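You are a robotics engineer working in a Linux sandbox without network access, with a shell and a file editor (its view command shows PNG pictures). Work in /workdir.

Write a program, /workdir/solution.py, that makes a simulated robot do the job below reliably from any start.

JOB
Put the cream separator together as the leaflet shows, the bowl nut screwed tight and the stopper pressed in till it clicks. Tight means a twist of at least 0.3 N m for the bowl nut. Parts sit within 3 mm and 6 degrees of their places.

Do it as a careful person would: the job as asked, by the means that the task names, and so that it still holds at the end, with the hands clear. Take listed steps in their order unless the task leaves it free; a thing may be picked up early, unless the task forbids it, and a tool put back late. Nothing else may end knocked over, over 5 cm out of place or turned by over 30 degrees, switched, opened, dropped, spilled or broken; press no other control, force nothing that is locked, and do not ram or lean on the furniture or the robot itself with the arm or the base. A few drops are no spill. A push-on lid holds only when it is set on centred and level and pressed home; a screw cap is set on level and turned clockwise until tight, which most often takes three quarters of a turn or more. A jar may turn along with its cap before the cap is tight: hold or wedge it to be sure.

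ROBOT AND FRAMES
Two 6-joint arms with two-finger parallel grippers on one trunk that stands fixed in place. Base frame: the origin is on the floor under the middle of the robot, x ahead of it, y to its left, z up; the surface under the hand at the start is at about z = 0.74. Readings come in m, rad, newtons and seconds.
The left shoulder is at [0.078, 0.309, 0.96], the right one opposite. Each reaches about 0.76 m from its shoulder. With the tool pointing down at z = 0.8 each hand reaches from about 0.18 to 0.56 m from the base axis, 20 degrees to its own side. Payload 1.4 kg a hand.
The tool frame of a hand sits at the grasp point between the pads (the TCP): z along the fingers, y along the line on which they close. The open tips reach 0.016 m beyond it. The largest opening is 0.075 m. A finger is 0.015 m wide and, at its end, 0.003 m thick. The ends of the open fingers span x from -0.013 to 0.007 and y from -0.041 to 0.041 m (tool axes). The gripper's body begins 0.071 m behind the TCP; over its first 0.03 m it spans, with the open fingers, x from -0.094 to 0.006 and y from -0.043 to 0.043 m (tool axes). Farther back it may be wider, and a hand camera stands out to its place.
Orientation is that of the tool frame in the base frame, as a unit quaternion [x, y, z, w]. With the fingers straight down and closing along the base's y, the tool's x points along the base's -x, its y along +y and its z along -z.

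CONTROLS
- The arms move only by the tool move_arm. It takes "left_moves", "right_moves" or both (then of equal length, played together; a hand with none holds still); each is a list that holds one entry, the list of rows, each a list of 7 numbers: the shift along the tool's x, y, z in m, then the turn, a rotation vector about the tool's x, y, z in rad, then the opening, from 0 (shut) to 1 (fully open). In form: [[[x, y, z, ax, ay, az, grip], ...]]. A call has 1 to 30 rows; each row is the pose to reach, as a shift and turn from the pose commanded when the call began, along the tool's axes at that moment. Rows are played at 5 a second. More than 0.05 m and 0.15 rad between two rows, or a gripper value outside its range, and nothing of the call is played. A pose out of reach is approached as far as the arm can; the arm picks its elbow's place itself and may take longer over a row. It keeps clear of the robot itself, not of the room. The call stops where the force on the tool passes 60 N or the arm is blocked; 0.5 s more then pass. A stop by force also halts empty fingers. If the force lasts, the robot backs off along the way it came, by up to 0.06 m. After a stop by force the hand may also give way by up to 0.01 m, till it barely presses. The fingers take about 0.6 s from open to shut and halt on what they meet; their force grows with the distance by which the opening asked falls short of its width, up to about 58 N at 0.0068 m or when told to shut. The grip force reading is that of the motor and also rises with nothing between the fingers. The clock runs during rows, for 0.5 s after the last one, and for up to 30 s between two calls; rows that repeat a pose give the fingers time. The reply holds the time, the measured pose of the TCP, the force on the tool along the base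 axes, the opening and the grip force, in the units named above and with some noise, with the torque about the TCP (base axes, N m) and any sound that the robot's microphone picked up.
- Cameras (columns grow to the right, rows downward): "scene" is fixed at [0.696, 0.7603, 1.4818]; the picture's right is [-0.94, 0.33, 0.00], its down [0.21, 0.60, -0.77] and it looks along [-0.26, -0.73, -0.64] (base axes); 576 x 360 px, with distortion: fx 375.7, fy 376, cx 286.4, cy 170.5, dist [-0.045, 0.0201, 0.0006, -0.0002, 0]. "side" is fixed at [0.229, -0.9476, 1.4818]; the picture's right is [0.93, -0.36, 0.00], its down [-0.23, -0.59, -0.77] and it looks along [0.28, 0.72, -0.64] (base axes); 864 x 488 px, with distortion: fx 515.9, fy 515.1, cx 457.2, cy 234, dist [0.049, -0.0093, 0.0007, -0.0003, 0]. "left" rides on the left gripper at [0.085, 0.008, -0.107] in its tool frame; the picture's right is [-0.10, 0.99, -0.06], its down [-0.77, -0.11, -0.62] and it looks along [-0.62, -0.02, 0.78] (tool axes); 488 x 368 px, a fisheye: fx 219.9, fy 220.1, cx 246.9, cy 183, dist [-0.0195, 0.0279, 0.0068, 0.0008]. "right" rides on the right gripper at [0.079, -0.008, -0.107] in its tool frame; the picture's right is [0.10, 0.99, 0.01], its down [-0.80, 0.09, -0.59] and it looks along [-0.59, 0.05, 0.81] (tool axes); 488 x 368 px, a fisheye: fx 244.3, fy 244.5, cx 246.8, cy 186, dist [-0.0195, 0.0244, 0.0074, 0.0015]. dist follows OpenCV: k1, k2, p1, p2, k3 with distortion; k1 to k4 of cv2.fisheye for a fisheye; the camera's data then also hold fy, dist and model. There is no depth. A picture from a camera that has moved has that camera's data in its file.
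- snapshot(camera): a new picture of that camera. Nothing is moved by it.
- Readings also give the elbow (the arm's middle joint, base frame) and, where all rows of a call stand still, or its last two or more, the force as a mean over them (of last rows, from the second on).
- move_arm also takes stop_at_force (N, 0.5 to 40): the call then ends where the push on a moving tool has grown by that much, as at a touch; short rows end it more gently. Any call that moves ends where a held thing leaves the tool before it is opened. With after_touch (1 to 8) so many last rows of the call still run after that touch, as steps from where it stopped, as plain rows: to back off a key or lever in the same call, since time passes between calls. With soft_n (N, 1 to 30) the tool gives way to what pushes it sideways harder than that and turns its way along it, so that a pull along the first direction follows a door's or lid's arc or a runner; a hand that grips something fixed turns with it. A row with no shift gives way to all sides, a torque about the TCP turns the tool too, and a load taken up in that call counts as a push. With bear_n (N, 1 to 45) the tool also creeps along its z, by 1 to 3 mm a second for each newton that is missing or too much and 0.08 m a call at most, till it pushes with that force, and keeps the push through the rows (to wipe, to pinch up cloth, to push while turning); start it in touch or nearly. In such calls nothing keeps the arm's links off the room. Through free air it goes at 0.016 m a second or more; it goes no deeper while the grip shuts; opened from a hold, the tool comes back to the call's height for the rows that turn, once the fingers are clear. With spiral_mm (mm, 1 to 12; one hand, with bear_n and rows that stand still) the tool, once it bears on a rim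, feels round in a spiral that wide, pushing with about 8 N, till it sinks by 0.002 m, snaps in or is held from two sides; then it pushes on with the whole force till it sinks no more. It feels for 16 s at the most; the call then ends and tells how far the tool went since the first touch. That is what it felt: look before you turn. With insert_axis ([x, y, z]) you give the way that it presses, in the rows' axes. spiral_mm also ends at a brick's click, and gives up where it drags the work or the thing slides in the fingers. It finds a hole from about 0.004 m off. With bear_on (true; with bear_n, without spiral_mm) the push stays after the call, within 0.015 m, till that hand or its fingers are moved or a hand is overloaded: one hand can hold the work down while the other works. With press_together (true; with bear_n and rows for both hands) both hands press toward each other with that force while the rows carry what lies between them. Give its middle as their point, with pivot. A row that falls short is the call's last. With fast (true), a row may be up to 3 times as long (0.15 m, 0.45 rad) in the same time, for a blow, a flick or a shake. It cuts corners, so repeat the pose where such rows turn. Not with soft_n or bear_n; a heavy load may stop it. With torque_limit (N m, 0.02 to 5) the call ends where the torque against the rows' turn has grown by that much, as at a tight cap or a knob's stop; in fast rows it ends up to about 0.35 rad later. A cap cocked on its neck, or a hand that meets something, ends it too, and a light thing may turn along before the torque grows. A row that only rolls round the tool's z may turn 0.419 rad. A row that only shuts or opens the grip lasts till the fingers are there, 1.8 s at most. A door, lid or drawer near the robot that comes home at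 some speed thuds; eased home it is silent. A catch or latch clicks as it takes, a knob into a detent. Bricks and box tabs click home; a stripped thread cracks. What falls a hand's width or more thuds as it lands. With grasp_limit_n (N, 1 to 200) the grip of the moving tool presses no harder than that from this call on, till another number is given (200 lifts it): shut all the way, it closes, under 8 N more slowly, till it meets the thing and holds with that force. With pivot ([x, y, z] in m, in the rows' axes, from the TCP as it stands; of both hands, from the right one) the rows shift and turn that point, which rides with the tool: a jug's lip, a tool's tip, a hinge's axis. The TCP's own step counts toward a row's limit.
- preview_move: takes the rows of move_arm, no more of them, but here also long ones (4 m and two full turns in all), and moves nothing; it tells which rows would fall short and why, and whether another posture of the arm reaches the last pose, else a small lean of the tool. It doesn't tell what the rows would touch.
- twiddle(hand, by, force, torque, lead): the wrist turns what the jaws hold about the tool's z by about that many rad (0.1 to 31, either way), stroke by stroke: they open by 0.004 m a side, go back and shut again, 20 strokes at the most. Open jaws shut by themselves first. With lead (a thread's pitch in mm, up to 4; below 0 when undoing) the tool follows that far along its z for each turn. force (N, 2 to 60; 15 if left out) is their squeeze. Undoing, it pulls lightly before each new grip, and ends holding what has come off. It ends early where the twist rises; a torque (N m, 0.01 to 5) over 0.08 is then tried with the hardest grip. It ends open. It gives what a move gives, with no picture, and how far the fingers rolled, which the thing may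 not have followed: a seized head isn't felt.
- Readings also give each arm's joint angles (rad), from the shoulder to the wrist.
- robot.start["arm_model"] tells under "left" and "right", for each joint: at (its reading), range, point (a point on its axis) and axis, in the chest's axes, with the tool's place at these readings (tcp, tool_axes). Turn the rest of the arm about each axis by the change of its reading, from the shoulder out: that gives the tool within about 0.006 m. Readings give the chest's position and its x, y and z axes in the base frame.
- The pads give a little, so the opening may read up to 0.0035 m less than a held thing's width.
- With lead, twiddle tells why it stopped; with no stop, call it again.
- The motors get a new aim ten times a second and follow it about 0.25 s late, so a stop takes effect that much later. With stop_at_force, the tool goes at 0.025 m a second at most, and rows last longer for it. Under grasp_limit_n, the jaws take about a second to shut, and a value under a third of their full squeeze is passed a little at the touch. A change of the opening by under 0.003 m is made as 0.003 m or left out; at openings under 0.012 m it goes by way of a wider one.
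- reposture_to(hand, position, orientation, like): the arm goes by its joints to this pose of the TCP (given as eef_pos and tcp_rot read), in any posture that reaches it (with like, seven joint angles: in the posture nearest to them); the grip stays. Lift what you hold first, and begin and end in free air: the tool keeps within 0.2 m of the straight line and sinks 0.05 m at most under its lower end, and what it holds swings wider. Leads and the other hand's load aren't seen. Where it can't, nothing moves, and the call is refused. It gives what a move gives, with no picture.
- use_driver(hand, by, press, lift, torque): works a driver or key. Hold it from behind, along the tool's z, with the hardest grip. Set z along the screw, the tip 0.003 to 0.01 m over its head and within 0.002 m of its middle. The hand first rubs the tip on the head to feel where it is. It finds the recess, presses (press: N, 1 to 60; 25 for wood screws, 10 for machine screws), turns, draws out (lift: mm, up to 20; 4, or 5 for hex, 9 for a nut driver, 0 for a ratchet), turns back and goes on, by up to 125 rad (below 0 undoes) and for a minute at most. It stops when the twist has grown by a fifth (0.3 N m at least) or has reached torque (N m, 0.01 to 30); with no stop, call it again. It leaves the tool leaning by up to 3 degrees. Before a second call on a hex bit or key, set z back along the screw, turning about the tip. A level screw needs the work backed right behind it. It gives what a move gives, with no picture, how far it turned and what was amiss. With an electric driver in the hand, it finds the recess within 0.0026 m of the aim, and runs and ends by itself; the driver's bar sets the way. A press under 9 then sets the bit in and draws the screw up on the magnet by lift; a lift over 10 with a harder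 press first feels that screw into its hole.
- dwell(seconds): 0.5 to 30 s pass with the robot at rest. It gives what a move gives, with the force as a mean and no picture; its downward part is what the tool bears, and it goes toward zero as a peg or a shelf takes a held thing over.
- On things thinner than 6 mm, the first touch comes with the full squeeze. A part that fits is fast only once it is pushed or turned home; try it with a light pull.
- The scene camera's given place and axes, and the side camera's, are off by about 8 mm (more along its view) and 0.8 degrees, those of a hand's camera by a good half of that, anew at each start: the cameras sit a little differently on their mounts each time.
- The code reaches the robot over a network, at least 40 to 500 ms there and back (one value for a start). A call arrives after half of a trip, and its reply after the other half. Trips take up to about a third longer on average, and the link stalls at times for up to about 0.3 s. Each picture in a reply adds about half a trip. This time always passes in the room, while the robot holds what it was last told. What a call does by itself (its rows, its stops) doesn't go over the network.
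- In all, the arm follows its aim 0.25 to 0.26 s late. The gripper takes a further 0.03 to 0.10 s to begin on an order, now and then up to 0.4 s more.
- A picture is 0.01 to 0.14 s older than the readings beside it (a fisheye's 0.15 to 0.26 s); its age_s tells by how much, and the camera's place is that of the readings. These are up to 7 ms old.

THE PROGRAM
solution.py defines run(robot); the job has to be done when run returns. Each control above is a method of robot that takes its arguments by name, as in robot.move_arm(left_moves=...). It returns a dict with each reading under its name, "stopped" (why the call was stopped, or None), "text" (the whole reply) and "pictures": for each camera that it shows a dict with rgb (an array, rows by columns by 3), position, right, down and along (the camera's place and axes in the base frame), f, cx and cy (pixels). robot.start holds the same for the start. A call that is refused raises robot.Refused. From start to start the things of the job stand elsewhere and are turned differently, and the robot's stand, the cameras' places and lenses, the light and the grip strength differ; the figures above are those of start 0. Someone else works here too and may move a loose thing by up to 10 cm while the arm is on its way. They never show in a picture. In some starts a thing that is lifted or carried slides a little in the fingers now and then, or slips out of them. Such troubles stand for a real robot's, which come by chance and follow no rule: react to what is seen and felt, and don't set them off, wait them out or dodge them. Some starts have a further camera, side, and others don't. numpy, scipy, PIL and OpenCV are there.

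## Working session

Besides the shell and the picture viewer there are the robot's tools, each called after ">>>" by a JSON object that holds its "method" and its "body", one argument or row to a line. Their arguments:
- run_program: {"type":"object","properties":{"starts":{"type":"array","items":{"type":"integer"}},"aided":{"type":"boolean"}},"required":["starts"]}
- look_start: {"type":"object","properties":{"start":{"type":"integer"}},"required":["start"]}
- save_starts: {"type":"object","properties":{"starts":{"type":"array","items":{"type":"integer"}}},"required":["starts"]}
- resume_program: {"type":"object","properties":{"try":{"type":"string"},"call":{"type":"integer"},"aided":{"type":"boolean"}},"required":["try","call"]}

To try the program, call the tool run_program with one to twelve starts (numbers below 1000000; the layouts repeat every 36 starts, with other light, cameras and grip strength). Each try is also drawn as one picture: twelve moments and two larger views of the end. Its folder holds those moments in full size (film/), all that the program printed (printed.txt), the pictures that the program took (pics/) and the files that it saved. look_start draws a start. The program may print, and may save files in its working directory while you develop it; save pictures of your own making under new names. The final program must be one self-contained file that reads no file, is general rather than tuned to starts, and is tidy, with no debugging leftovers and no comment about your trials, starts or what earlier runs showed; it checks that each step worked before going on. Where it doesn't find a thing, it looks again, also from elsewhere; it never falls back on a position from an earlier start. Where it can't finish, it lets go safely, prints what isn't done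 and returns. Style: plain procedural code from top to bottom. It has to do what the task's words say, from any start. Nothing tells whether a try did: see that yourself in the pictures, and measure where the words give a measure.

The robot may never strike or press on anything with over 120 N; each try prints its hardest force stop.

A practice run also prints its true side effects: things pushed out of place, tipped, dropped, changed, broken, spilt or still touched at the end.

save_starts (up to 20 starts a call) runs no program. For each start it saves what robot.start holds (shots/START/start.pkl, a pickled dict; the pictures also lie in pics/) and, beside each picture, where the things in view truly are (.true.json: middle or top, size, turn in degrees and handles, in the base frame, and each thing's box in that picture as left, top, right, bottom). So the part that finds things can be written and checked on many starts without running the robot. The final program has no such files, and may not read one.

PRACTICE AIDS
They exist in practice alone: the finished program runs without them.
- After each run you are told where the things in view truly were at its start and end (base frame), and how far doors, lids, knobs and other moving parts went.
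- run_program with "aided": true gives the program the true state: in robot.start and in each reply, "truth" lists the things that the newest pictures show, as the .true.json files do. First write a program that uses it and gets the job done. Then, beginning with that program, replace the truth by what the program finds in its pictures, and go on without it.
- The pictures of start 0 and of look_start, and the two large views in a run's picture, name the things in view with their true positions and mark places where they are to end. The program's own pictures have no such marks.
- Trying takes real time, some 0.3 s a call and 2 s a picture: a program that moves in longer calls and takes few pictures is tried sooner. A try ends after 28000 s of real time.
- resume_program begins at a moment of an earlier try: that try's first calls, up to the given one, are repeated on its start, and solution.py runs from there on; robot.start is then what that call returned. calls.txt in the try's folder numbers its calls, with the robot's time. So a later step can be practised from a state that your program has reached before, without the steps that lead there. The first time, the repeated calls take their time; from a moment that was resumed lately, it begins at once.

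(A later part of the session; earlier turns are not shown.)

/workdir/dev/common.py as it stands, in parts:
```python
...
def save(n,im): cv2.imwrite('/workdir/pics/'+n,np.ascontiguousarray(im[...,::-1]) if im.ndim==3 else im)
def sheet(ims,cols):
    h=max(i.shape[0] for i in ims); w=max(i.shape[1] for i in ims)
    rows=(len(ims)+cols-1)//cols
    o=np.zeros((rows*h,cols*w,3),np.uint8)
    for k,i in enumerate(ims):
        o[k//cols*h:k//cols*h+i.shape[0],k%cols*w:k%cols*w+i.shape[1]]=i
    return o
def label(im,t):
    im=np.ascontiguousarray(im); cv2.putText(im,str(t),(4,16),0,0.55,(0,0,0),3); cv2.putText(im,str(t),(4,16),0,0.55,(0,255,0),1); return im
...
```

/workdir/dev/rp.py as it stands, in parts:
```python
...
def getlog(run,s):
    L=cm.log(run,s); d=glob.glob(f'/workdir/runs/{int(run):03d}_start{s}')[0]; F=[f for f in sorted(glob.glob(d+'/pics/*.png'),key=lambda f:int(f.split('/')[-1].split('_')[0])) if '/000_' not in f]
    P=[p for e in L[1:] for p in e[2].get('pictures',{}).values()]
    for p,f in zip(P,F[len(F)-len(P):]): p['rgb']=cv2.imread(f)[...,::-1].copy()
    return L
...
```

```bash
cd /workdir/dev; cat src/d_find.py
```

```text
# ---------------------------------------------------------------- finding things

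SURVEY = [(0.30, 0.25, 1.00, 0.1, 0.05), (0.30, 0.30, 0.98, -1.3, 0.0), (0.25, 0.14, 0.98, 0.3, -0.1),
          (0.34, 0.00, 1.00, -0.1, 0.6), (0.40, 0.10, 1.04, -0.6, 0.5), (0.53, 0.10, 1.02, -0.3, 0.5),
          (0.47, 0.19, 1.00, -1.1, 0.4), (0.54, 0.34, 1.01, 0.0, 0.38), (0.48, 0.42, 1.00, 0.6, 0.25),
          (0.28, 0.36, 0.98, 1.2, 0.0)]
CELL = 0.0025
GRID = np.dstack(np.meshgrid(np.arange(0.12, 0.96, CELL), np.arange(-0.8, 0.72, CELL)))
RINGS = {"spindle": [(34, 3), (27, 4.5), (8.5, 66)], "disc": [(29, 0.7), (14, 17), (8.5, 17)],
         "top disc": [(29, 1), (11.8, 30), (9.4, 30)], "hood": [(33.5, 23), (16, 53), (9.2, 53)],
         "nut": [(14.5, 10), (9, 12)], "milk spout": [(55, 43), (51.8, 43), (22.5, 48)],
         "cream spout": [(55, 30), (51.8, 30), (18, 25)], "float chamber": [(55, 46), (51.8, 46), (27, 22)],
         "float": [(24, 9), (24, 3), (7, 23)], "hopper": [(100, 81), (96.8, 81), (53.2, 10)],
         "stopper": [(11.8, 81), (11.8, 70), (10, 17)]}
BY_SIZE = ("hopper", "cream spout", "milk spout", "float chamber", "top disc", "disc", "stopper", "hood", "spindle",
           "float", "nut")
YELLOW = ("top disc", "nut", "cream spout")
RACKED = {"disc": 26, "top disc": 26, "stopper": 24}


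def recall(picture):
    """Sets the arms' readings to those of a picture."""
    for hand in SIDES:
        if (arms[hand]["q"] != picture["arms"][hand]["q"]).any():
            shake(hand, picture["arms"][hand]["q"])
        arms[hand].update(picture["arms"][hand])


def sight(picture, thing):
    """Updates a thing from a picture. Gives how well it matched, or None if it is out of sight."""
    seen = measure(picture, thing)
    if convincing(seen):
        believe(seen)
    return seen and seen["match"] * (seen["surprise"] < 30)


def from_above(picture, height):
    """The picture laid flat on a level plane, and how well it shows each spot of that plane."""
    recall(picture)
    camera = camera_pose(picture["hand"])
    plane = np.dstack([GRID, np.full(GRID.shape[:2], height)])
    pixels = project(picture, apply(inv(camera), plane))
    some = plane[2::4, 2::4]
    free = ~concealed(some.reshape(-1, 3), camera[:3, 3], arm_blocks("left") + arm_blocks("right") + TRUNK)
    free = cv2.resize(free.reshape(some.shape[:2]).astype(np.float32), GRID.shape[1::-1]) > 0.9
    quality = np.minimum(1, 4 * (0.3 / norm(plane - camera[:3, 3])) ** 4) * free * in_view(picture, pixels)
    return sample(picture["image"], pixels), quality.astype(np.float32), camera[:3, 3]


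def peaks(score, count, apart):
    score, found = score.copy(), []
    for _ in range(count):
        found.append(GRID[np.unravel_index(score.argmax(), score.shape)])
        score[norm(GRID - found[-1]) < apart] = -np.inf
    return found


def ring_votes(views, kind, lift):
    """For each spot of the table, how well the circles of a thing that stood there would show."""
    votes, weights, scale = 0, 0.7, known["x"][SCALE]
    for (field, quality, eye), (radius, height) in itertools.product(views, RINGS[kind]):
        grown = 1 / (1 - (lift + height) * MM * scale / (eye[2] - known["x"][TABLE]))
        size = radius * MM * scale * grown / CELL
        x, y = np.meshgrid(*[np.arange(-int(size) - 3, int(size) + 4)] * 2)
        ring, angle = np.exp(-(np.hypot(x, y) - size) ** 2), 2 * np.arctan2(y, x)
        ring /= ring.sum()
        vote = cv2.filter2D(field[0], -1, ring * np.cos(angle)) + cv2.filter2D(field[1], -1, ring * np.sin(angle))
        vote[[0, -1], :] = vote[:, [0, -1]] = 0
        cells = (eye[:2] + (GRID - eye[:2]) * grown - GRID[0, 0]) / CELL
        votes = votes + sample(vote, cells)
        weights = weights + sample(cv2.blur(quality, (int(2 * size),) * 2), cells)
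    return votes / weights


def pipe_heading(pictures, kind, spot):
    """The turn of a spout at which its pipe shows best."""
    angles, score = np.arange(0, 2 * np.pi, 0.03), 0
    sides = np.array([(0, y, z) for y in (-7, 7) for z in range(8, 72, 6)]) * MM
    poses = scaled(frame(*spot, rz=angles), known["x"][SCALE]) @ SHAPES[kind]["solids"][1]["place"]
    for picture in pictures:
        recall(picture)
        camera = camera_pose(picture["hand"])
        pixels, ahead = (project(picture, apply(inv(camera) @ poses, sides + [0, 0, k])) for k in (0, MM))
        hidden = concealed(apply(poses, sides).reshape(-1, 3), camera[:3, 3], arm_blocks(picture["hand"]))
        aligned = (edges_at(picture, 1.0, pixels) * edge_weights((ahead - pixels)[..., ::-1] * [1, -1])).sum(2)
        aligned *= in_view(picture, pixels) & ~hidden.reshape(aligned.shape)
        score = score + aligned.reshape(len(angles), 2, -1).mean(2).min(1)
    return angles[np.argmax(score)]


def radius_of(kind):
    return SHAPES[kind]["solids"][0]["profile"][:, 0].max() * known["x"][SCALE]


def height_of(kind):
    return SHAPES[kind]["solids"][0]["profile"][:, 1].max() * known["x"][SCALE]


def snapshot_of_knowledge():
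    return known["x"].copy(), known["P"].copy(), [dict(thing) for thing in things], list(things)


def restore(saved):
    known["x"], known["P"], things[:] = saved[0].copy(), saved[1].copy(), saved[3]
    for thing, copy in zip(things, saved[2]):
        thing.update(copy)


def restore_best(trials):
    """Of these pairs of a score and a snapshot, goes on with the best; gives its score."""
    score, saved = max(trials, key=lambda trial: trial[0])
    restore(saved)
    return score


def overall(matches):
    matches = [match for match in matches if match is not None]
    return sum(matches) / (len(matches) + 0.5)


def warmth(picture, thing):
    """How yellow the visible points of a thing look: near 0.8 for brass, 0.3 for steel, below 0 for blue."""
    r, z = SHAPES[thing["kind"]]["solids"][0]["profile"].T
    ring = np.c_[r[1:] + r[:-1], 0 * r[1:], z[1:] + z[:-1]] / 2 * size_of(thing)
    points = apply(pose_of(thing) @ frame(rz=np.arange(12) * np.pi / 6), ring).reshape(-1, 3)
    camera = camera_pose(picture["hand"])
    pixels = project(picture, apply(inv(camera), points))
    red, _, blue = sample(picture["rgb"], pixels[None])[0].T + 5.0
    return (1 - blue / red)[in_view(picture, pixels) & ~concealed(points, camera[:3, 3], screens_for(thing))]


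def try_out(kind, pose, pictures, sigma):
    """Adds a thing at about this pose and follows it through the pictures; gives how well shape and colour match."""
    thing, matches, colours = add_thing(kind, "table", pose, sigma), [], []
    for picture in pictures:
        recall(picture)
        matches.append(sight(picture, thing))
        if kind != "stopper":
            colours.extend(warmth(picture, thing))
    wrong = (np.median(colours) - 0.55) * (-1 if kind in YELLOW else 1) if colours else -1
    return overall(matches) * np.interp(wrong, [-0.05, 0.1], [1, 0.5])


def keep_best(kind, tries, sigma, count):
    """Tries each pose in its pictures and keeps up to count things that match."""
    trials, before = [], snapshot_of_knowledge()
    for pose, pictures in tries:
        trials.append((try_out(kind, pose, pictures, sigma), pose_of(things[-1]), pictures))
        restore(before)
    trials.sort(key=lambda trial: -trial[0])
    say(kind, [(round(float(t[0]), 2), *t[1][:2, 3].round(2).tolist()) for t in trials[count - 1:count + 2]])
    for score, pose, pictures in trials:
        taken = any(t["kind"] == kind and norm(pose_of(t)[:2, 3] - pose[:2, 3]) < 0.03 for t in things)
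        if count and score > 0.25 and not taken:
            try_out(kind, pose, pictures, sigma)
            count -= 1


def open_table():
    """The spots that are neither under the trunk nor under or behind the leaflet, whose drawings show the parts."""
    spots = GRID[..., 0] > 0.16
    if named("leaflet"):
        local = apply(inv(pose_of(named("leaflet"))), GRID @ np.eye(2, 3))
        spots &= (abs(local[..., :2] - [0.2, 0]) > 0.21).any(2)
    return spots


def find(kind, pictures, views, lifts):
    """Looks for the missing parts of a kind, standing upright at one of these heights over the table."""
    tries = []
    for lift in lifts:
        votes = ring_votes(views, kind, lift) * open_table()
        for other in things:
            if SHAPES[other["kind"]]["solids"] and not (other["kind"] == "peg" and lift == RACKED.get(kind)):
                votes[norm(GRID - pose_of(other)[:2, 3]) < 0.8 * (radius_of(other["kind"]) + radius_of(kind))] = -1
        for spot in peaks(votes, 14 if "disc" in kind else 8, radius_of(kind)):
            cell = tuple(np.round((spot - GRID[0, 0]) / CELL).astype(int)[::-1])
            rank = [-cv2.blur(view[1], (15, 15))[cell] / np.hypot(norm(view[2][:2] - spot), 0.14) for view in views]
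            best = [pictures[k] for k in np.argsort(rank)[:5]]
            spot = (*spot, known["x"][TABLE] + mm(lift))
            tries.append((frame(*spot, rz=pipe_heading(best, kind, spot) if "spout" in kind else 0.0), best))
    keep_best(kind, tries, STANDING, missing(kind))


def lock_on_base(pictures):
    """First calibration of an arm: finds the red base in one picture and follows it through the others."""
    trials, before = [], snapshot_of_knowledge()
    for first in range(len(pictures)):
        ordered = pictures[first:] + pictures[:first]
        if not named("base"):
            flat, quality, _ = from_above(ordered[0], known["x"][TABLE] + 0.09)
            red = np.clip((flat[..., 0] - flat[..., 1]) / flat[..., 0] - 0.1, 0, 0.12) * (quality > 0.2)
            spot = peaks(cv2.GaussianBlur(red, (0, 0), 0.03 / CELL), 1, 0)[0]
            add_thing("base", "table", frame(*spot, known["x"][TABLE]), STANDING * [5, 5, 1, 1, 1, 1])
        score = 0
        for picture in ordered:
            recall(picture)
            score += sight(picture, named("base")) or 0
        trials.append((score, snapshot_of_knowledge()))
        restore(before)
    say('base', [round(float(t[0]), 2) for t in trials])
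    return restore_best(trials) > 0.8


def flatten(pictures):
    views = []
    for picture in pictures:
        flat, quality, eye = from_above(picture, known["x"][TABLE])
        views.append((edge_field(flat).transpose(2, 0, 1)[:2] * quality, quality, eye))
    return views


def review(pictures):
    """Runs the filter afresh over the pictures, looking for each thing where it is now thought to be."""
    known["P"] = np.diag(np.r_[0.05, 0.008, ARM_SIGMA, ARM_SIGMA, np.zeros(len(known["x"]) - 66)] ** 2)
    for thing in things:
        known["P"][thing["at"], thing["at"]] = STANDING ** 2
    lasting = np.r_[ARM["left"][:26], ARM["right"][:26]]
    pull = known["x"][lasting] / known["P"][lasting, lasting]
    for picture in pictures[::2]:
        recall(picture)
        fingers = add_thing("fingers", picture["hand"], hand_pose(picture["hand"]), np.zeros(6))
        sight(picture, fingers)
        forget(fingers)
        known["x"], known["P"] = known["x"][:-6], known["P"][:-6, :-6]
    for picture in pictures:
        recall(picture)
        take_in(picture)
    known["x"] -= known["P"][:, lasting] @ pull


def take_in(picture):
    """Updates all things near the camera. The first one fixes the camera, so others lead if the rest fit badly."""
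    eye = camera_pose(picture["hand"])[:3, 3]
    for thing in things:
        thing["match"] = None
    near = [t for t in things if t["kind"] in ("base", *ORDER) and norm(pose_of(t)[:3, 3] - eye) < 0.5]
    near.sort(key=lambda t: norm(pose_of(t)[:3, 3] - eye) / radius_of(t["kind"]))
    trials, before = [], snapshot_of_knowledge()
    for lead in range(4):
        restore(before)
        for thing in near[lead:lead + 1] + near[:lead] + near[lead + 1:]:
            thing["match"] = sight(picture, thing)
        near = [t for t in near if lead or t["match"] is not None]
        matches = [t["match"] or 0 for t in near]
        trials.append((sum(matches), snapshot_of_knowledge()))
        if lead + 1 >= len(near) or min(matches[:5]) > 0.35:
            break
    restore_best(trials)


def edge_votes(pictures, poses, points, tangents, blur):
    """For each pose, how well these outline points lie on edges in the pictures."""
    score = np.zeros(len(poses))
    for picture, first in itertools.product(pictures, range(0, len(poses), 4000)):
        recall(picture)
        relative = np.float32(inv(camera_pose(picture["hand"])) @ poses[first:first + 4000])
        pixels, ahead = (project(picture, apply(relative, np.float32(points + k * tangents))) for k in (0, MM))
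        aligned = edges_at(picture, blur, pixels) * edge_weights((ahead - pixels)[..., ::-1] * [1, -1])
        score[first:first + 4000] += (aligned.sum(2) * in_view(picture, pixels)).mean(1)
    return score


def find_leaflet(pictures):
    """The leaflet's stand leans behind the parts; the arms have to keep off it."""
    rng = np.random.default_rng(0)
    tries = rng.uniform([0.5, -0.5, -0.3, 0.92], [0.95, 0.5, 0.3, 1.08], (30000, 4))
    for blur in (4.0, 4.0, 2.0):
        poses = frame(*tries.T[:2], known["x"][TABLE], rz=tries[:, 2])
        poses[:, :3, :3] *= tries[:, 3, None, None]
        best = tries[np.argsort(-edge_votes(pictures, poses, *outline("leaflet", np.zeros(3), 0.06), blur))[:20]]
        tries = rng.normal(best, [0.005, 0.008, 0.02, 0.02], (100, 20, 4)).reshape(-1, 4)
    x, y, turn, size = best[0]
    add_thing("leaflet", "table", frame(x, y, known["x"][TABLE], rz=turn), STANDING)["size"] = size


def place_rack():
    """The rack is a board with a peg for each disc and for the stopper."""
    poses = [pose_of(thing) for thing in things if thing["kind"] in RACKED]
    spots = np.float32([pose[:2, 3] for pose in poses if pose[2, 3] > known["x"][TABLE] + 0.018])
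    if len(spots) >= 6:
        middle, sides, angle = cv2.minAreaRect(spots)
        turn = (angle + 90 * (sides[0] > sides[1])) * DEG
        add_thing("rack", "table", frame(*middle, known["x"][TABLE], rz=turn), STANDING)


def look_round():
    """Pictures of the whole table by both hands; each round takes them from other places."""
    rng, pictures = np.random.default_rng(known["rounds"]), []
    scatter = np.array([0.03, 0.04, 0.02, 0.3, 0.1]) * min(known["rounds"], 1)
    known["rounds"] += 1
    for hand, side in SIDES.items():
        park(OTHER[hand])
        for x, y, z, yaw, pitch in SURVEY + rng.uniform(-scatter, scatter, (len(SURVEY), 5)):
            steps = np.arange(3)
            poses = frame(x, side * y, z + 0.03 * steps[:, None]) @ attitude(side * yaw, pitch + 0.15 * steps)
            q = joints_for(hand, poses.reshape(-1, 4, 4))
            q = q[(leeway(q) > 0) & (room(hand, q) > 0.035)]
            path = route(hand, q[0]) if len(q) else None
            if path is not None:
                play(hand, paced(path), OPEN)
                pictures.append(photograph(hand))
    return pictures


def calibrate(pictures):
    """Finds the base and the large parts, and with them the errors of both arms."""
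    things.clear()
    known["x"] = np.r_[1, 0.74, np.zeros(64)]
    review(pictures)
    for hand in SIDES:
        own = [picture for picture in pictures if picture["hand"] == hand]
        own.sort(key=lambda picture: abs(hand_pose(hand, picture["arms"][hand]["q"])[1, 3]))
        if not lock_on_base(own[:4]):
            things.clear()
            return
    views = flatten(pictures)
    for kind in BY_SIZE[:4]:
        find(kind, pictures, views, [0])
    for _ in range(2):
        review(pictures)


def missing(kind):
    loose = [thing for thing in things if thing["kind"] == kind and not thing["home"]]
    return ORDER.count(kind) - known["done"].count(kind) - len(loose)


def on_table():
    return [thing for thing in things if thing["parent"] == "table" and thing["kind"] in ORDER]


def drop_stale(pictures):
    """Forgets the loose parts that are no longer where they were."""
    loose = [(thing, []) for thing in on_table()]
    for picture in pictures:
        recall(picture)
        doubt_place(picture["hand"], 0.001)
        take_in(picture)
        for thing, matches in loose:
            matches.append(thing["match"])
    for thing, matches in loose:
        thing["misses"] = 0
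        if overall(matches) < 0.22 and any(match is not None for match in matches):
            forget(thing)


def survey():
    """Looks over the table and finds the parts that are not accounted for."""
    pictures, fresh = look_round(), not known["done"] and len(things) < 12
    if fresh:
        calibrate(pictures)
    else:
        drop_stale(pictures)
    if named("base"):
        views = flatten(pictures)
        if not named("leaflet"):
            find_leaflet(pictures)
        for kind in filter(missing, BY_SIZE):
            find(kind, pictures, views, [RACKED.get(kind, 0)])
        if not named("rack"):
            place_rack()
        if fresh:
            review(pictures)
            known["area"] = cv2.convexHull(np.float32([pose_of(thing)[:2, 3] for thing in things]))
        for kind in filter(missing, BY_SIZE):
            find(kind, pictures, views, {0, 10, RACKED.get(kind, 0)})
    recall(pictures[-1])
```

```bash
cd /workdir/dev; cat > y1.py <<'E'
exec(open('rp.py').read())
L=getlog(sys.argv[1],sys.argv[2]); a,b=int(sys.argv[3]),int(sys.argv[4]); name=sys.argv[5]
ims=[]
for i in range(a,b):
    e=L[i]
    if e[0]=='move_arm':
        h=[k for k in e[1] if k.endswith('_moves')][0][:-6]; r=e[2]; rows=np.array(e[1][h+'_moves'][0])
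        print(i,h,len(rows),'last',(rows[-1]*1e3).round(1),'pos',r[h+'_eef_pos'],'w',r[h+'_grip_width'],'ff',r[h+'_finger_force'],'F',r[h+'_contact_force'],' '.join(l[:80] for l in r['text'].split('\n') if not l.startswith(('left','right','chest','clock'))))
    elif e[0]=='snapshot':
        print(i,'snap',e[1]['camera'],[(t['centre'],t['foot_top_z'],t['yaw'],t['tilt']) for t in e[2].get('truth',[]) if name in t['name']])
        ims.append(cm.label(np.ascontiguousarray(e[2]['pictures'][e[1]['camera']]['rgb'][::-1,::-1]),i))
    else: print(i,e[0],' '.join(l[:80] for l in e[2]['text'].split('\n') if not l.startswith(('left','right','chest','clock'))))
cm.save('a.png',cm.sheet(ims[:9],3))
E
python y1.py 28 133 515 546 white
```

```text
515 dwell 
516 snap left [([0.59, 0.374, 0.757], [0.732, 0.781], 75.0, 0)]
517 left 2 last [-0.  0.  0. -0. -0.  0.  0.] pos [0.5244, 0.3345, 0.7769] w 0.0027 ff 56.4 F [2.7, 0.2, 1.7] 
518 left 7 last [-15.8   0.6 -36.5  -7.6   7.3   3.2   0. ] pos [0.5229, 0.3333, 0.8087] w 0.0027 ff 56.2 F [-0.3, -0.1, -2.0] 
519 dwell 
520 snap left [([0.586, 0.374, 0.788], [0.763, 0.812], 76.0, 0)]
521 left 18 last [-358.3 -138.9  -28.6 -203.9  -15.4 -546.2    0. ] pos [0.4331, -0.0086, 0.9635] w 0.0027 ff 55.7 F [-0.2, 0.4, 0.6] 
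522 dwell 
523 snap left [([0.463, 0.059, 0.942], [0.916, 0.968], 109.0, 1)]
524 left 9 last [ 17.5   4.   55.    8.8  -7.4 -13.2   0. ] pos [0.4354, -0.009, 0.9034] w 0.0027 ff 56.1 F [-0.9, 0.7, 0.2] 
525 left 4 last [ 2.9  0.4  9.2 -0.6 -3.  -0.9  0. ] pos [0.4361, -0.0099, 0.8963] w 0.0027 ff 56.5 F [0.1, -0.1, 0.3] 
526 right 14 last [-64.9  45.4 -34.3 885.7 450.7 471.6 754.4] pos [0.3891, -0.1261, 1.0131] w 0.0566 ff 0.1 F [1.2, 0.9, 0.0] 
527 dwell 
528 snap right [([0.466, 0.057, 0.874], [0.849, 0.9], 109.0, 1)]
529 left 5 last [3.3 0.2 6.4 1.3 3.7 4.4 0. ] pos [0.4364, -0.0086, 0.8902] w 0.0027 ff 55.3 F [0.1, -0.2, 0.3] 
530 left 4 last [-1.1 -3.5 -0.1 -0.9  2.9  7.7  0. ] pos [0.4359, -0.0108, 0.8897] w 0.0027 ff 56.2 F [-2.1, 1.9, -1.5] 
531 left 3 last [ 0.1 -0.6 -2.3 -1.8 -4.1 -3.7  0. ] pos [0.4351, -0.0103, 0.8888] w 0.0027 ff 56.3 F [1.8, -1.5, 0.1] 
532 left 6 last [ 5.7 -0.3 12.9  1.6  9.7 -2.8  0. ] pos [0.4342, -0.011, 0.8794] w 0.0027 ff 56.3 F [0.3, -0.3, -0.5] 
533 left 2 last [-2.4 -0.7 -4.  -1.6 -9.6  2.8  0. ] pos [0.4339, -0.0115, 0.8793] w 0.0027 ff 55.8 F [2.8, -0.1, 1.2] 
534 left 2 last [  0.   -0.    0.    0.    0.    0.  136.7] pos [0.4326, -0.0116, 0.8793] w 0.0097 ff 0.1 F [0.8, 0.0, -0.2] 
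535 left 7 last [-12.6  -2.4 -35.3   8.4   1.1  -3.5 136.7] pos [0.438, -0.0079, 0.911] w 0.0097 ff 0.7 F [-0.6, 2.7, -3.9] 
536 dwell 
537 snap left [([0.463, 0.056, 0.866], [0.813, 0.918], 110.0, 21)]
538 snap right [([0.463, 0.056, 0.866], [0.813, 0.918], 110.0, 21)]
539 left 10 last [  38.7   22.3  -70.9 -296.9 -114.9 -672.6  136.7] pos [0.41, 0.0475, 0.9694] w 0.0097 ff 0.1 F [-0.7, -0.3, -1.3] 
540 dwell 
541 snap left [([0.433, 0.067, 0.855], [0.776, 0.934], 140.0, 37)]
542 right 11 last [ -44.9  -34.8  102.6 -613.   136.3 -626.7  754.4] pos [0.4979, -0.0924, 0.9897] w 0.0566 ff 0.1 F [-2.9, -0.1, -0.7] 
543 dwell 
544 snap right [([0.433, 0.067, 0.855], [0.776, 0.934], 140.0, 37)]
545 right 19 last [ 193.4  173.  -236.9  839.7  387.7 1605.5  754.4] pos [0.2993, -0.3806, 1.0212] w 0.0566 ff 0.1 F [-0.2, -0.5, 0.5] 
```

View /workdir/pics/a.png

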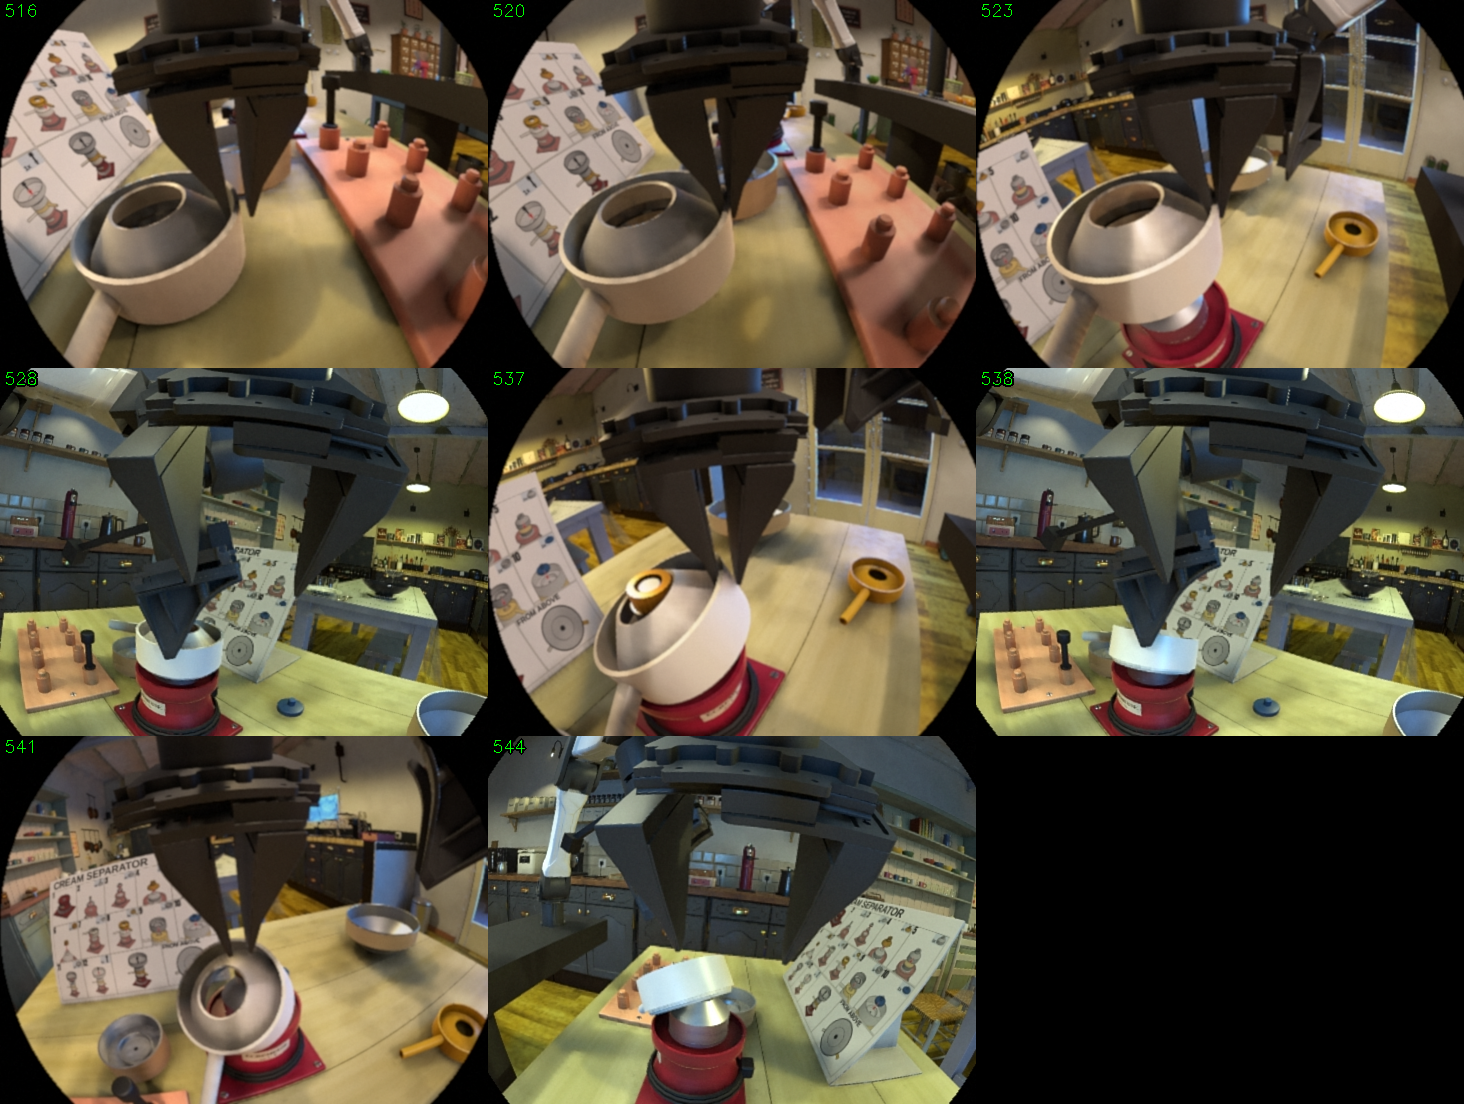

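```bash
cd /workdir/dev; cat src/a_model.py
```

```text
"""Puts the cream separator together.

The shapes of the parts are fitted to the edges in the hand cameras' pictures. One Kalman filter holds the
places of all things together with the errors of both arms, so every look also calibrates the arm that took it.
Poses are 4 x 4 matrices in metres; shapes are given in millimetres at nominal size.
"""
import itertools

import cv2
import numpy as np
from scipy.spatial import ConvexHull
from scipy.spatial.transform import Rotation

MM = 0.001
DEG = np.pi / 180
SIDES = {"left": 1, "right": -1}
OTHER = {"left": "right", "right": "left"}
ORDER = ["spindle", *["disc"] * 6, "top disc", "hood", "nut", "milk spout", "cream spout", "float chamber", "float",
         "hopper", "stopper"]


# ---------------------------------------------------------------- geometry

def twist(v):
    """Pose from a shift and a rotation vector."""
    v = np.asarray(v, float)
    pose = np.zeros(v.shape[:-1] + (4, 4))
    pose[..., :3, :3] = Rotation.from_rotvec(v[..., 3:].reshape(-1, 3)).as_matrix().reshape(v.shape[:-1] + (3, 3))
    pose[..., :3, 3] = v[..., :3]
    pose[..., 3, 3] = 1
    return pose


def untwist(pose):
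    turn = Rotation.from_matrix(pose[..., :3, :3].reshape(-1, 3, 3)).as_rotvec()
    return np.concatenate([pose[..., :3, 3], turn.reshape(pose.shape[:-2] + (3,))], -1)


def frame(x=0.0, y=0.0, z=0.0, rx=0.0, ry=0.0, rz=0.0):
    return twist(np.stack(np.broadcast_arrays(x, y, z, rx, ry, rz), -1))


def inv(pose):
    return np.linalg.inv(pose)


def apply(pose, points):
    return points @ np.swapaxes(pose[..., :3, :3], -1, -2) + pose[..., None, :3, 3]


def norm(v):
    return np.linalg.norm(v, axis=-1)


def unit(v):
    return v / (norm(v)[..., None] + 1e-12)


def wrap(angle):
    return (angle + np.pi) % (2 * np.pi) - np.pi


def heading(pose):
    return np.arctan2(pose[..., 1, 0], pose[..., 0, 0])


def lean(pose):
    return np.arccos(np.clip(pose[..., 2, 2], -1, 1))


def solid(profile, place=np.eye(4)):
    """Solid of revolution from (radius, height) corners, with a table of the distances from it."""
    profile = np.array(profile + profile[:1], float)
    inside = np.zeros((2 * int(profile[:, 1].max()) + 241, 2 * int(profile[:, 0].max()) + 121), np.uint8)
    cv2.fillPoly(inside, [np.round(2 * profile + [0, 120]).astype(np.int32)], 1)
    distance = cv2.distanceTransform(1 - inside, cv2.DIST_L2, 5) - cv2.distanceTransform(inside, cv2.DIST_L2, 5)
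    radius, height = profile.max(0) * MM
    corners = np.array(list(itertools.product((-radius, radius), (-radius, radius), (0, height))))
    return {"profile": profile * MM, "place": place, "distance": distance * MM / 2, "corners": corners}


def block(low, high, gap=25):
    """Convex block between two level rectangles (x0, x1, y0, y1, z), as planes and as a cloud of points."""
    corners = np.array([[[(r[i], r[2 + j], r[4]) for r in (low, high)] for j in (0, 1)] for i in (0, 1)], float)
    shares = [np.linspace(0, 1, 2 + int(norm(np.diff(corners, axis=k)).max() / gap)) for k in range(3)]
    cloud = np.einsum("ia,jb,kc,ijkd->abcd", *[np.array([1 - s, s]) for s in shares], corners)
    planes = np.unique(ConvexHull(corners.reshape(-1, 3) * MM).equations.round(5), axis=0)
    return {"planes": planes, "cloud": cloud.reshape(-1, 3) * MM, "corners": corners.reshape(-1, 3) * MM}


def box(x0, x1, y0, y1, z0, z1, gap=30):
    return block((x0, x1, y0, y1, z0), (x0, x1, y0, y1, z1), gap)


def polyline(*corners):
    return [np.array(pair, float) * MM for pair in zip(corners, corners[1:])]


def rectangle(x, y, z):
    return polyline((x, y, z), (-x, y, z), (-x, -y, z), (x, -y, z), (x, y, z))


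def shape(*solids, blocks=(), lines=()):
    return {"solids": solids, "blocks": blocks, "lines": lines}


def pipe(height, slope):
    return solid([(0, 0), (7, 0), (7, 74), (0, 74)], frame(54 * MM, 0, height * MM, ry=np.pi / 2 + slope))


# ---------------------------------------------------------------- shapes of the things and of the robot

SHAPES = {
    "base": shape(solid([(0, 6.5), (59.6, 6.5), (64, 27.5), (60, 39.5), (54, 39.5), (46.6, 61), (47, 76), (55, 86.7),
                         (55, 103.2), (51.9, 103.2), (51.9, 94), (15, 94), (15, 97.5), (0, 97.5)]),
                  blocks=[box(-68, 68, -75, 75, 0, 6.5), box(-6, 6, -6, 6, 97, 109), box(54, 75, -14, 14, 36, 56)],
                  lines=rectangle(68, 75, 6.5)),
    "spindle": shape(solid([(0, 0), (34, 0), (34, 4.5), (27, 4.5), (12.5, 19.5), (8.8, 19.5), (8.8, 65.5),
                            (7, 68), (0, 68)])),
    "disc": shape(solid([(27.5, 0), (29, 0.7), (13.4, 16.9), (9.6, 17), (9.6, 16), (12.8, 16)])),
    "top disc": shape(solid([(27.5, 0), (29, 1), (13.7, 17.3), (11.8, 17.3), (11.8, 30), (9.4, 30), (9.4, 15.5),
                             (13, 15.5)])),
    "hood": shape(solid([(31, 0), (33.5, 0), (33.5, 23), (16, 43), (16, 53), (9.2, 53), (9.2, 43), (31, 22)])),
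    "nut": shape(solid([(9, 0), (14.5, 0), (14.5, 12), (9, 12)])),
    "milk spout": shape(solid([(49, 0), (51, 0), (51, 7), (55, 7), (55, 43), (51.8, 43), (51.8, 15), (43, 15),
                               (42, 33), (24.5, 48), (22.5, 48), (40, 31), (40, 12), (49, 12)]), pipe(26, 0.15)),
    "cream spout": shape(solid([(49, 0), (51, 0), (51, 7), (55, 7), (55, 30), (51.8, 30), (51.8, 12), (18, 24.3),
                                (49, 10)]), pipe(19, 0.09)),
    "float chamber": shape(solid([(3, 0), (51, 0), (51, 7), (55, 7), (55, 46), (51.8, 46), (51.8, 19),
                                  (29.2, 19), (29.2, 23), (25.5, 23), (25.5, 19), (3, 19)])),
    "float": shape(solid([(0, 0), (23.8, 0), (23.8, 7.5), (6.6, 10.5), (6.8, 21), (0, 23.5)])),
    "hopper": shape(solid([(6.2, 0), (51, 0), (51, 7), (55, 7), (100, 43), (100, 81), (96.8, 81), (96.8, 44.7),
                           (53, 9.3), (12, 9.5), (12, 24.5), (8, 24.5), (6.2, 21.2)])),
    "stopper": shape(solid([(0, 0), (4.8, 0), (5.7, 14.3), (10.3, 14.3), (10.3, 17.1), (5.55, 17.1), (5.55, 66.3),
                            (11.6, 66.3), (11.6, 81), (10, 83), (0, 83)])),
    "rack": shape(blocks=[box(-80, 80, -160, 160, 0, 10, 500)], lines=rectangle(80, 160, 10)),
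    "leaflet": shape(blocks=[block((0, 20, -212, 212, 0), (152, 172, -212, 212, 263), 500)],
                     lines=polyline((0, 212, 2), (0, -212, 2), (152, -212, 263), (152, 212, 263), (0, 212, 2))),
    "peg": shape(solid([(0, 10), (14, 10), (14, 41), (7, 41), (7, 46), (0, 46)])),
}
FINGER_EDGE = [(-45.2, 39.1, -32.8), (-16, 37.2, 0.9), (-4, 37.4, 15.1), (6.1, 37.5, 15.3), (7.8, 39.3, 13),
               (8, 43.9, -13.4), (8.1, 58.8, -49.9), (10.9, 57.6, -55.5)]
SHAPES["fingers"] = shape(lines=polyline(*FINGER_EDGE) + polyline(*[(x, -y, z) for x, y, z in FINGER_EDGE]))

FINGER = [block((-4, 7, 0, 3, 16), (-28, 8, 0, 6.5, -13), 7), block((-28, 8, 0, 6.5, -13), (-68, 8, 0, 21.5, -50), 17),
          block((-68, 9, 0, 21.5, -50), (-95, 11, 0, 21.5, -64), 23)]
PALM = [dict(box(-95, 10, -50, 50, -87, -58), cloud=box(-95, 8, -45, 45, -90, -66, 24)["cloud"]),
        box(-74, -14, -30, 30, -195, -87, 31)]
CAMERA = box(-14, 14, -14, 14, -28, -1)
BRACKET = box(-15, 85, -14, 14, -134, -114)
LINKS = [box(-36, 36, -36, 36, 0, 300, 80), box(-35, 275, -33, 33, 28, 92, 45), box(-32, 105, -33, 33, -33, 105, 40)]
TRUNK = [(box(-150, 164, -434, 434, 781, 847, 500), np.eye(4))] + [
    (box(10, 112, -52, 52, 847, 960, 500), frame(y=0.3 * side)) for side in SIDES.values()]
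DOWN = np.diag([-1.0, 1, -1, 1])
SHOULDER = {hand: frame(0.06, 0.3 * side, 0.96) for hand, side in SIDES.items()}
LOWEST = np.array([-2.0, -1.2, 0.5, -1.52, -1.5, -2.03])
HIGHEST = np.array([2.0, 2.0, 2.6, 1.52, 1.5, 2.03])


def links(q):
    """Upper arm, forearm, wrist and tool in the shoulder's frame."""
    upper = frame(rz=q[..., 0]) @ frame(0.02, ry=q[..., 1])
    fore = upper @ frame(z=0.264, ry=q[..., 2] - np.pi / 2)
    wrist = fore @ frame(0.245, 0, 0.06, ry=q[..., 3] - np.pi / 2) @ frame(z=-0.074)
    tool = wrist @ frame(rx=q[..., 4]) @ frame(rz=q[..., 5]) @ DOWN @ frame(0.044, 0, 0.1663)
    return upper, fore, wrist, tool


def solve(tool):
    """Joint angles for a tool pose in the shoulder's frame; out of reach, the elbow comes out beyond its range."""
    wrist = (tool @ [-0.044, 0, -0.1663, 1])[..., :3]
    yaw = np.arctan2(wrist[..., 1], wrist[..., 0])
    m = frame(rz=-yaw) @ tool @ DOWN
    pitch = np.arctan2(m[..., 0, 2], m[..., 2, 2])
    x = norm(wrist[..., :2]) - 0.02 + 0.074 * np.sin(pitch)
    z = wrist[..., 2] + 0.074 * np.cos(pitch)
    upper, fore = 0.264, np.hypot(0.245, 0.06)
    bend = np.arccos(np.clip((x * x + z * z - upper ** 2 - fore ** 2) / (2 * upper * fore), -1, 1))
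    shoulder = np.arctan2(x, z) - np.arctan2(fore * np.sin(bend), upper + fore * np.cos(bend))
    elbow = bend + np.arctan2(0.06, 0.245)
    return np.stack([yaw, shoulder, elbow, pitch + np.pi - shoulder - elbow,
                     -np.arcsin(np.clip(m[..., 1, 2], -1, 1)), np.arctan2(m[..., 1, 0], m[..., 1, 1])], -1)


def leeway(q):
    """Angle left to the nearest end of a joint's range."""
    return np.minimum(q - LOWEST, HIGHEST - q).min(-1)


def attitude(yaw, pitch):
    """Tool turned so that its fingers point down and, by pitch, outward along yaw."""
    return frame(rz=yaw) @ frame(ry=-np.asarray(pitch)) @ DOWN


# ---------------------------------------------------------------- what is known: the filter's state

SCALE, TABLE = 0, 1
ARM_SIGMA = np.r_[np.array([0.6, 0.6, 1.2, 3.5, 1.5, 2.5]) * DEG,  # joint offsets
                  np.full(4, 0.3 * DEG), 0.001,                    # sag, play in the first joint
                  0.012, 0.004, 0.008, 0.01, 0.02, 0.003,          # the shoulder's seat
                  np.full(3, 0.003),                               # the hand's length
                  0.004, 0.004, 0.005, np.full(3, 0.007),          # the camera's seat
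                  np.full(3, 0.0006), np.full(3, 0.002)]           # wobble, which changes with the posture
ARM = {"left": np.arange(2, 34), "right": np.arange(34, 66)}
PLAY = 0.0018
STANDING = np.array([0.004, 0.004, 0.0003, 0.002, 0.002, 0.08])
known = {}
arms = {}
things = []


def hand_pose(hand, q=None, slack=None, x=None):
    """Where the tool truly is at the joint readings q."""
    q = arms[hand]["q"] if q is None else q
    slack = arms[hand]["slack"] if slack is None else slack
    c = (known["x"] if x is None else x)[..., ARM[hand]]
    tool = links(q + joint_errors(c, q, slack))[-1]
    return SHOULDER[hand] @ twist(c[..., 11:17]) @ tool @ hand_error(c)


def joint_errors(c, q, slack):
    lever = np.sin(np.concatenate([np.cumsum(q[..., 1:4], -1), q[..., 4:5]], -1))
    sag = c[..., 6:10] * lever
    nothing = 0 * sag[..., :1]
    return c[..., :6] + np.concatenate([nothing - (PLAY + c[..., 10:11]) * slack, sag, nothing], -1)


def hand_error(c):
    return twist(np.concatenate([c[..., 17:20] + c[..., 26:29], c[..., 29:32]], -1))


def joints_for(hand, pose, slack=0.0):
    """Joint readings at which the tool truly has this pose."""
    c = known["x"][ARM[hand]]
    q = solve(inv(SHOULDER[hand] @ twist(c[11:17])) @ pose @ inv(hand_error(c)))
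    return q - joint_errors(c, q - c[:6], slack)


def mount(hand, x=None):
    return arms[hand]["mount"] @ twist((known["x"] if x is None else x)[..., ARM[hand][20:26]])


def camera_pose(hand, x=None):
    return hand_pose(hand, x=x) @ mount(hand, x)


def parent_pose(parent, x):
    if parent in SIDES:
        return hand_pose(parent, x=x)
    return frame(z=x[..., TABLE]) if parent == "table" else pose_of(named(parent), x)


def pose_of(thing, x=None):
    x = known["x"] if x is None else x
    return parent_pose(thing["parent"], x) @ thing["rest"] @ twist(x[..., thing["at"]])


def size_of(thing, x=None):
    scale = (known["x"] if x is None else x)[..., SCALE]
    return np.full_like(scale, thing.get("size", 1)) if thing["kind"] in ("fingers", "leaflet") else scale


def named(kind):
    return next((thing for thing in things if thing["kind"] == kind), None)


def attach(thing, parent, pose, sigma):
    """Forget what was known of a thing's place: it now rides on parent, at about this pose."""
    at = thing["at"]
    thing.update(parent=parent, rest=inv(parent_pose(parent, known["x"])) @ pose)
    known["x"][at] = 0
    known["P"][at, :] = known["P"][:, at] = 0
    known["P"][at, at] = np.square(sigma)


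def loosen(thing, sigma):
    """Allow for a held thing having moved in the fingers; sigma is in the tool's axes."""
    spread = untwist(inv(thing["rest"]) @ twist(np.diag(sigma) * 1e-3) @ thing["rest"]) * 1e3
    known["P"][np.ix_(thing["at"], thing["at"])] += spread.T @ spread


def add_thing(kind, parent, pose, sigma):
    thing = {"kind": kind, "at": len(known["x"]) + np.arange(6), "match": None, "best": 0, "misses": 0, "spin": 0,
             "origin": None, "home": False, "tight": False}
    known["x"] = np.r_[known["x"], np.zeros(6)]
    known["P"] = np.pad(known["P"], (0, 6))
    attach(thing, parent, pose, sigma)
    things.append(thing)
    return thing


def forget(thing):
    things[:] = [other for other in things if other is not thing]


def scaled(pose, size):
    return pose @ np.diag([size, size, size, 1])


def hand_blocks(hand, width):
    """The hand's blocks with their places in the tool's frame."""
    camera = mount(hand)
    parts = [(b, np.eye(4)) for b in PALM] + [(CAMERA, camera), (BRACKET, frame(y=camera[1, 3] / 2))]
    return parts + [(b, np.diag([1, side, 1, 1]) @ frame(y=width / 2)) for b in FINGER for side in (1, -1)]


def link_blocks(hand, q):
    c = known["x"][ARM[hand]]
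    return [(b, SHOULDER[hand] @ twist(c[11:17]) @ link) for b, link in zip(LINKS, links(q + c[:6]))]


def arm_blocks(hand):
    tool, arm = hand_pose(hand), arms[hand]
    return link_blocks(hand, arm["q"]) + [(b, tool @ place) for b, place in hand_blocks(hand, arm["width"])]


def bodies(chosen):
    """Solids and blocks of these things with their places, size included."""
    found = []
    for thing in chosen:
        pose, form = scaled(pose_of(thing), size_of(thing)), SHAPES[thing["kind"]]
        found += [(s, pose @ s["place"]) for s in form["solids"]] + [(b, pose) for b in form["blocks"]]
    return found
```

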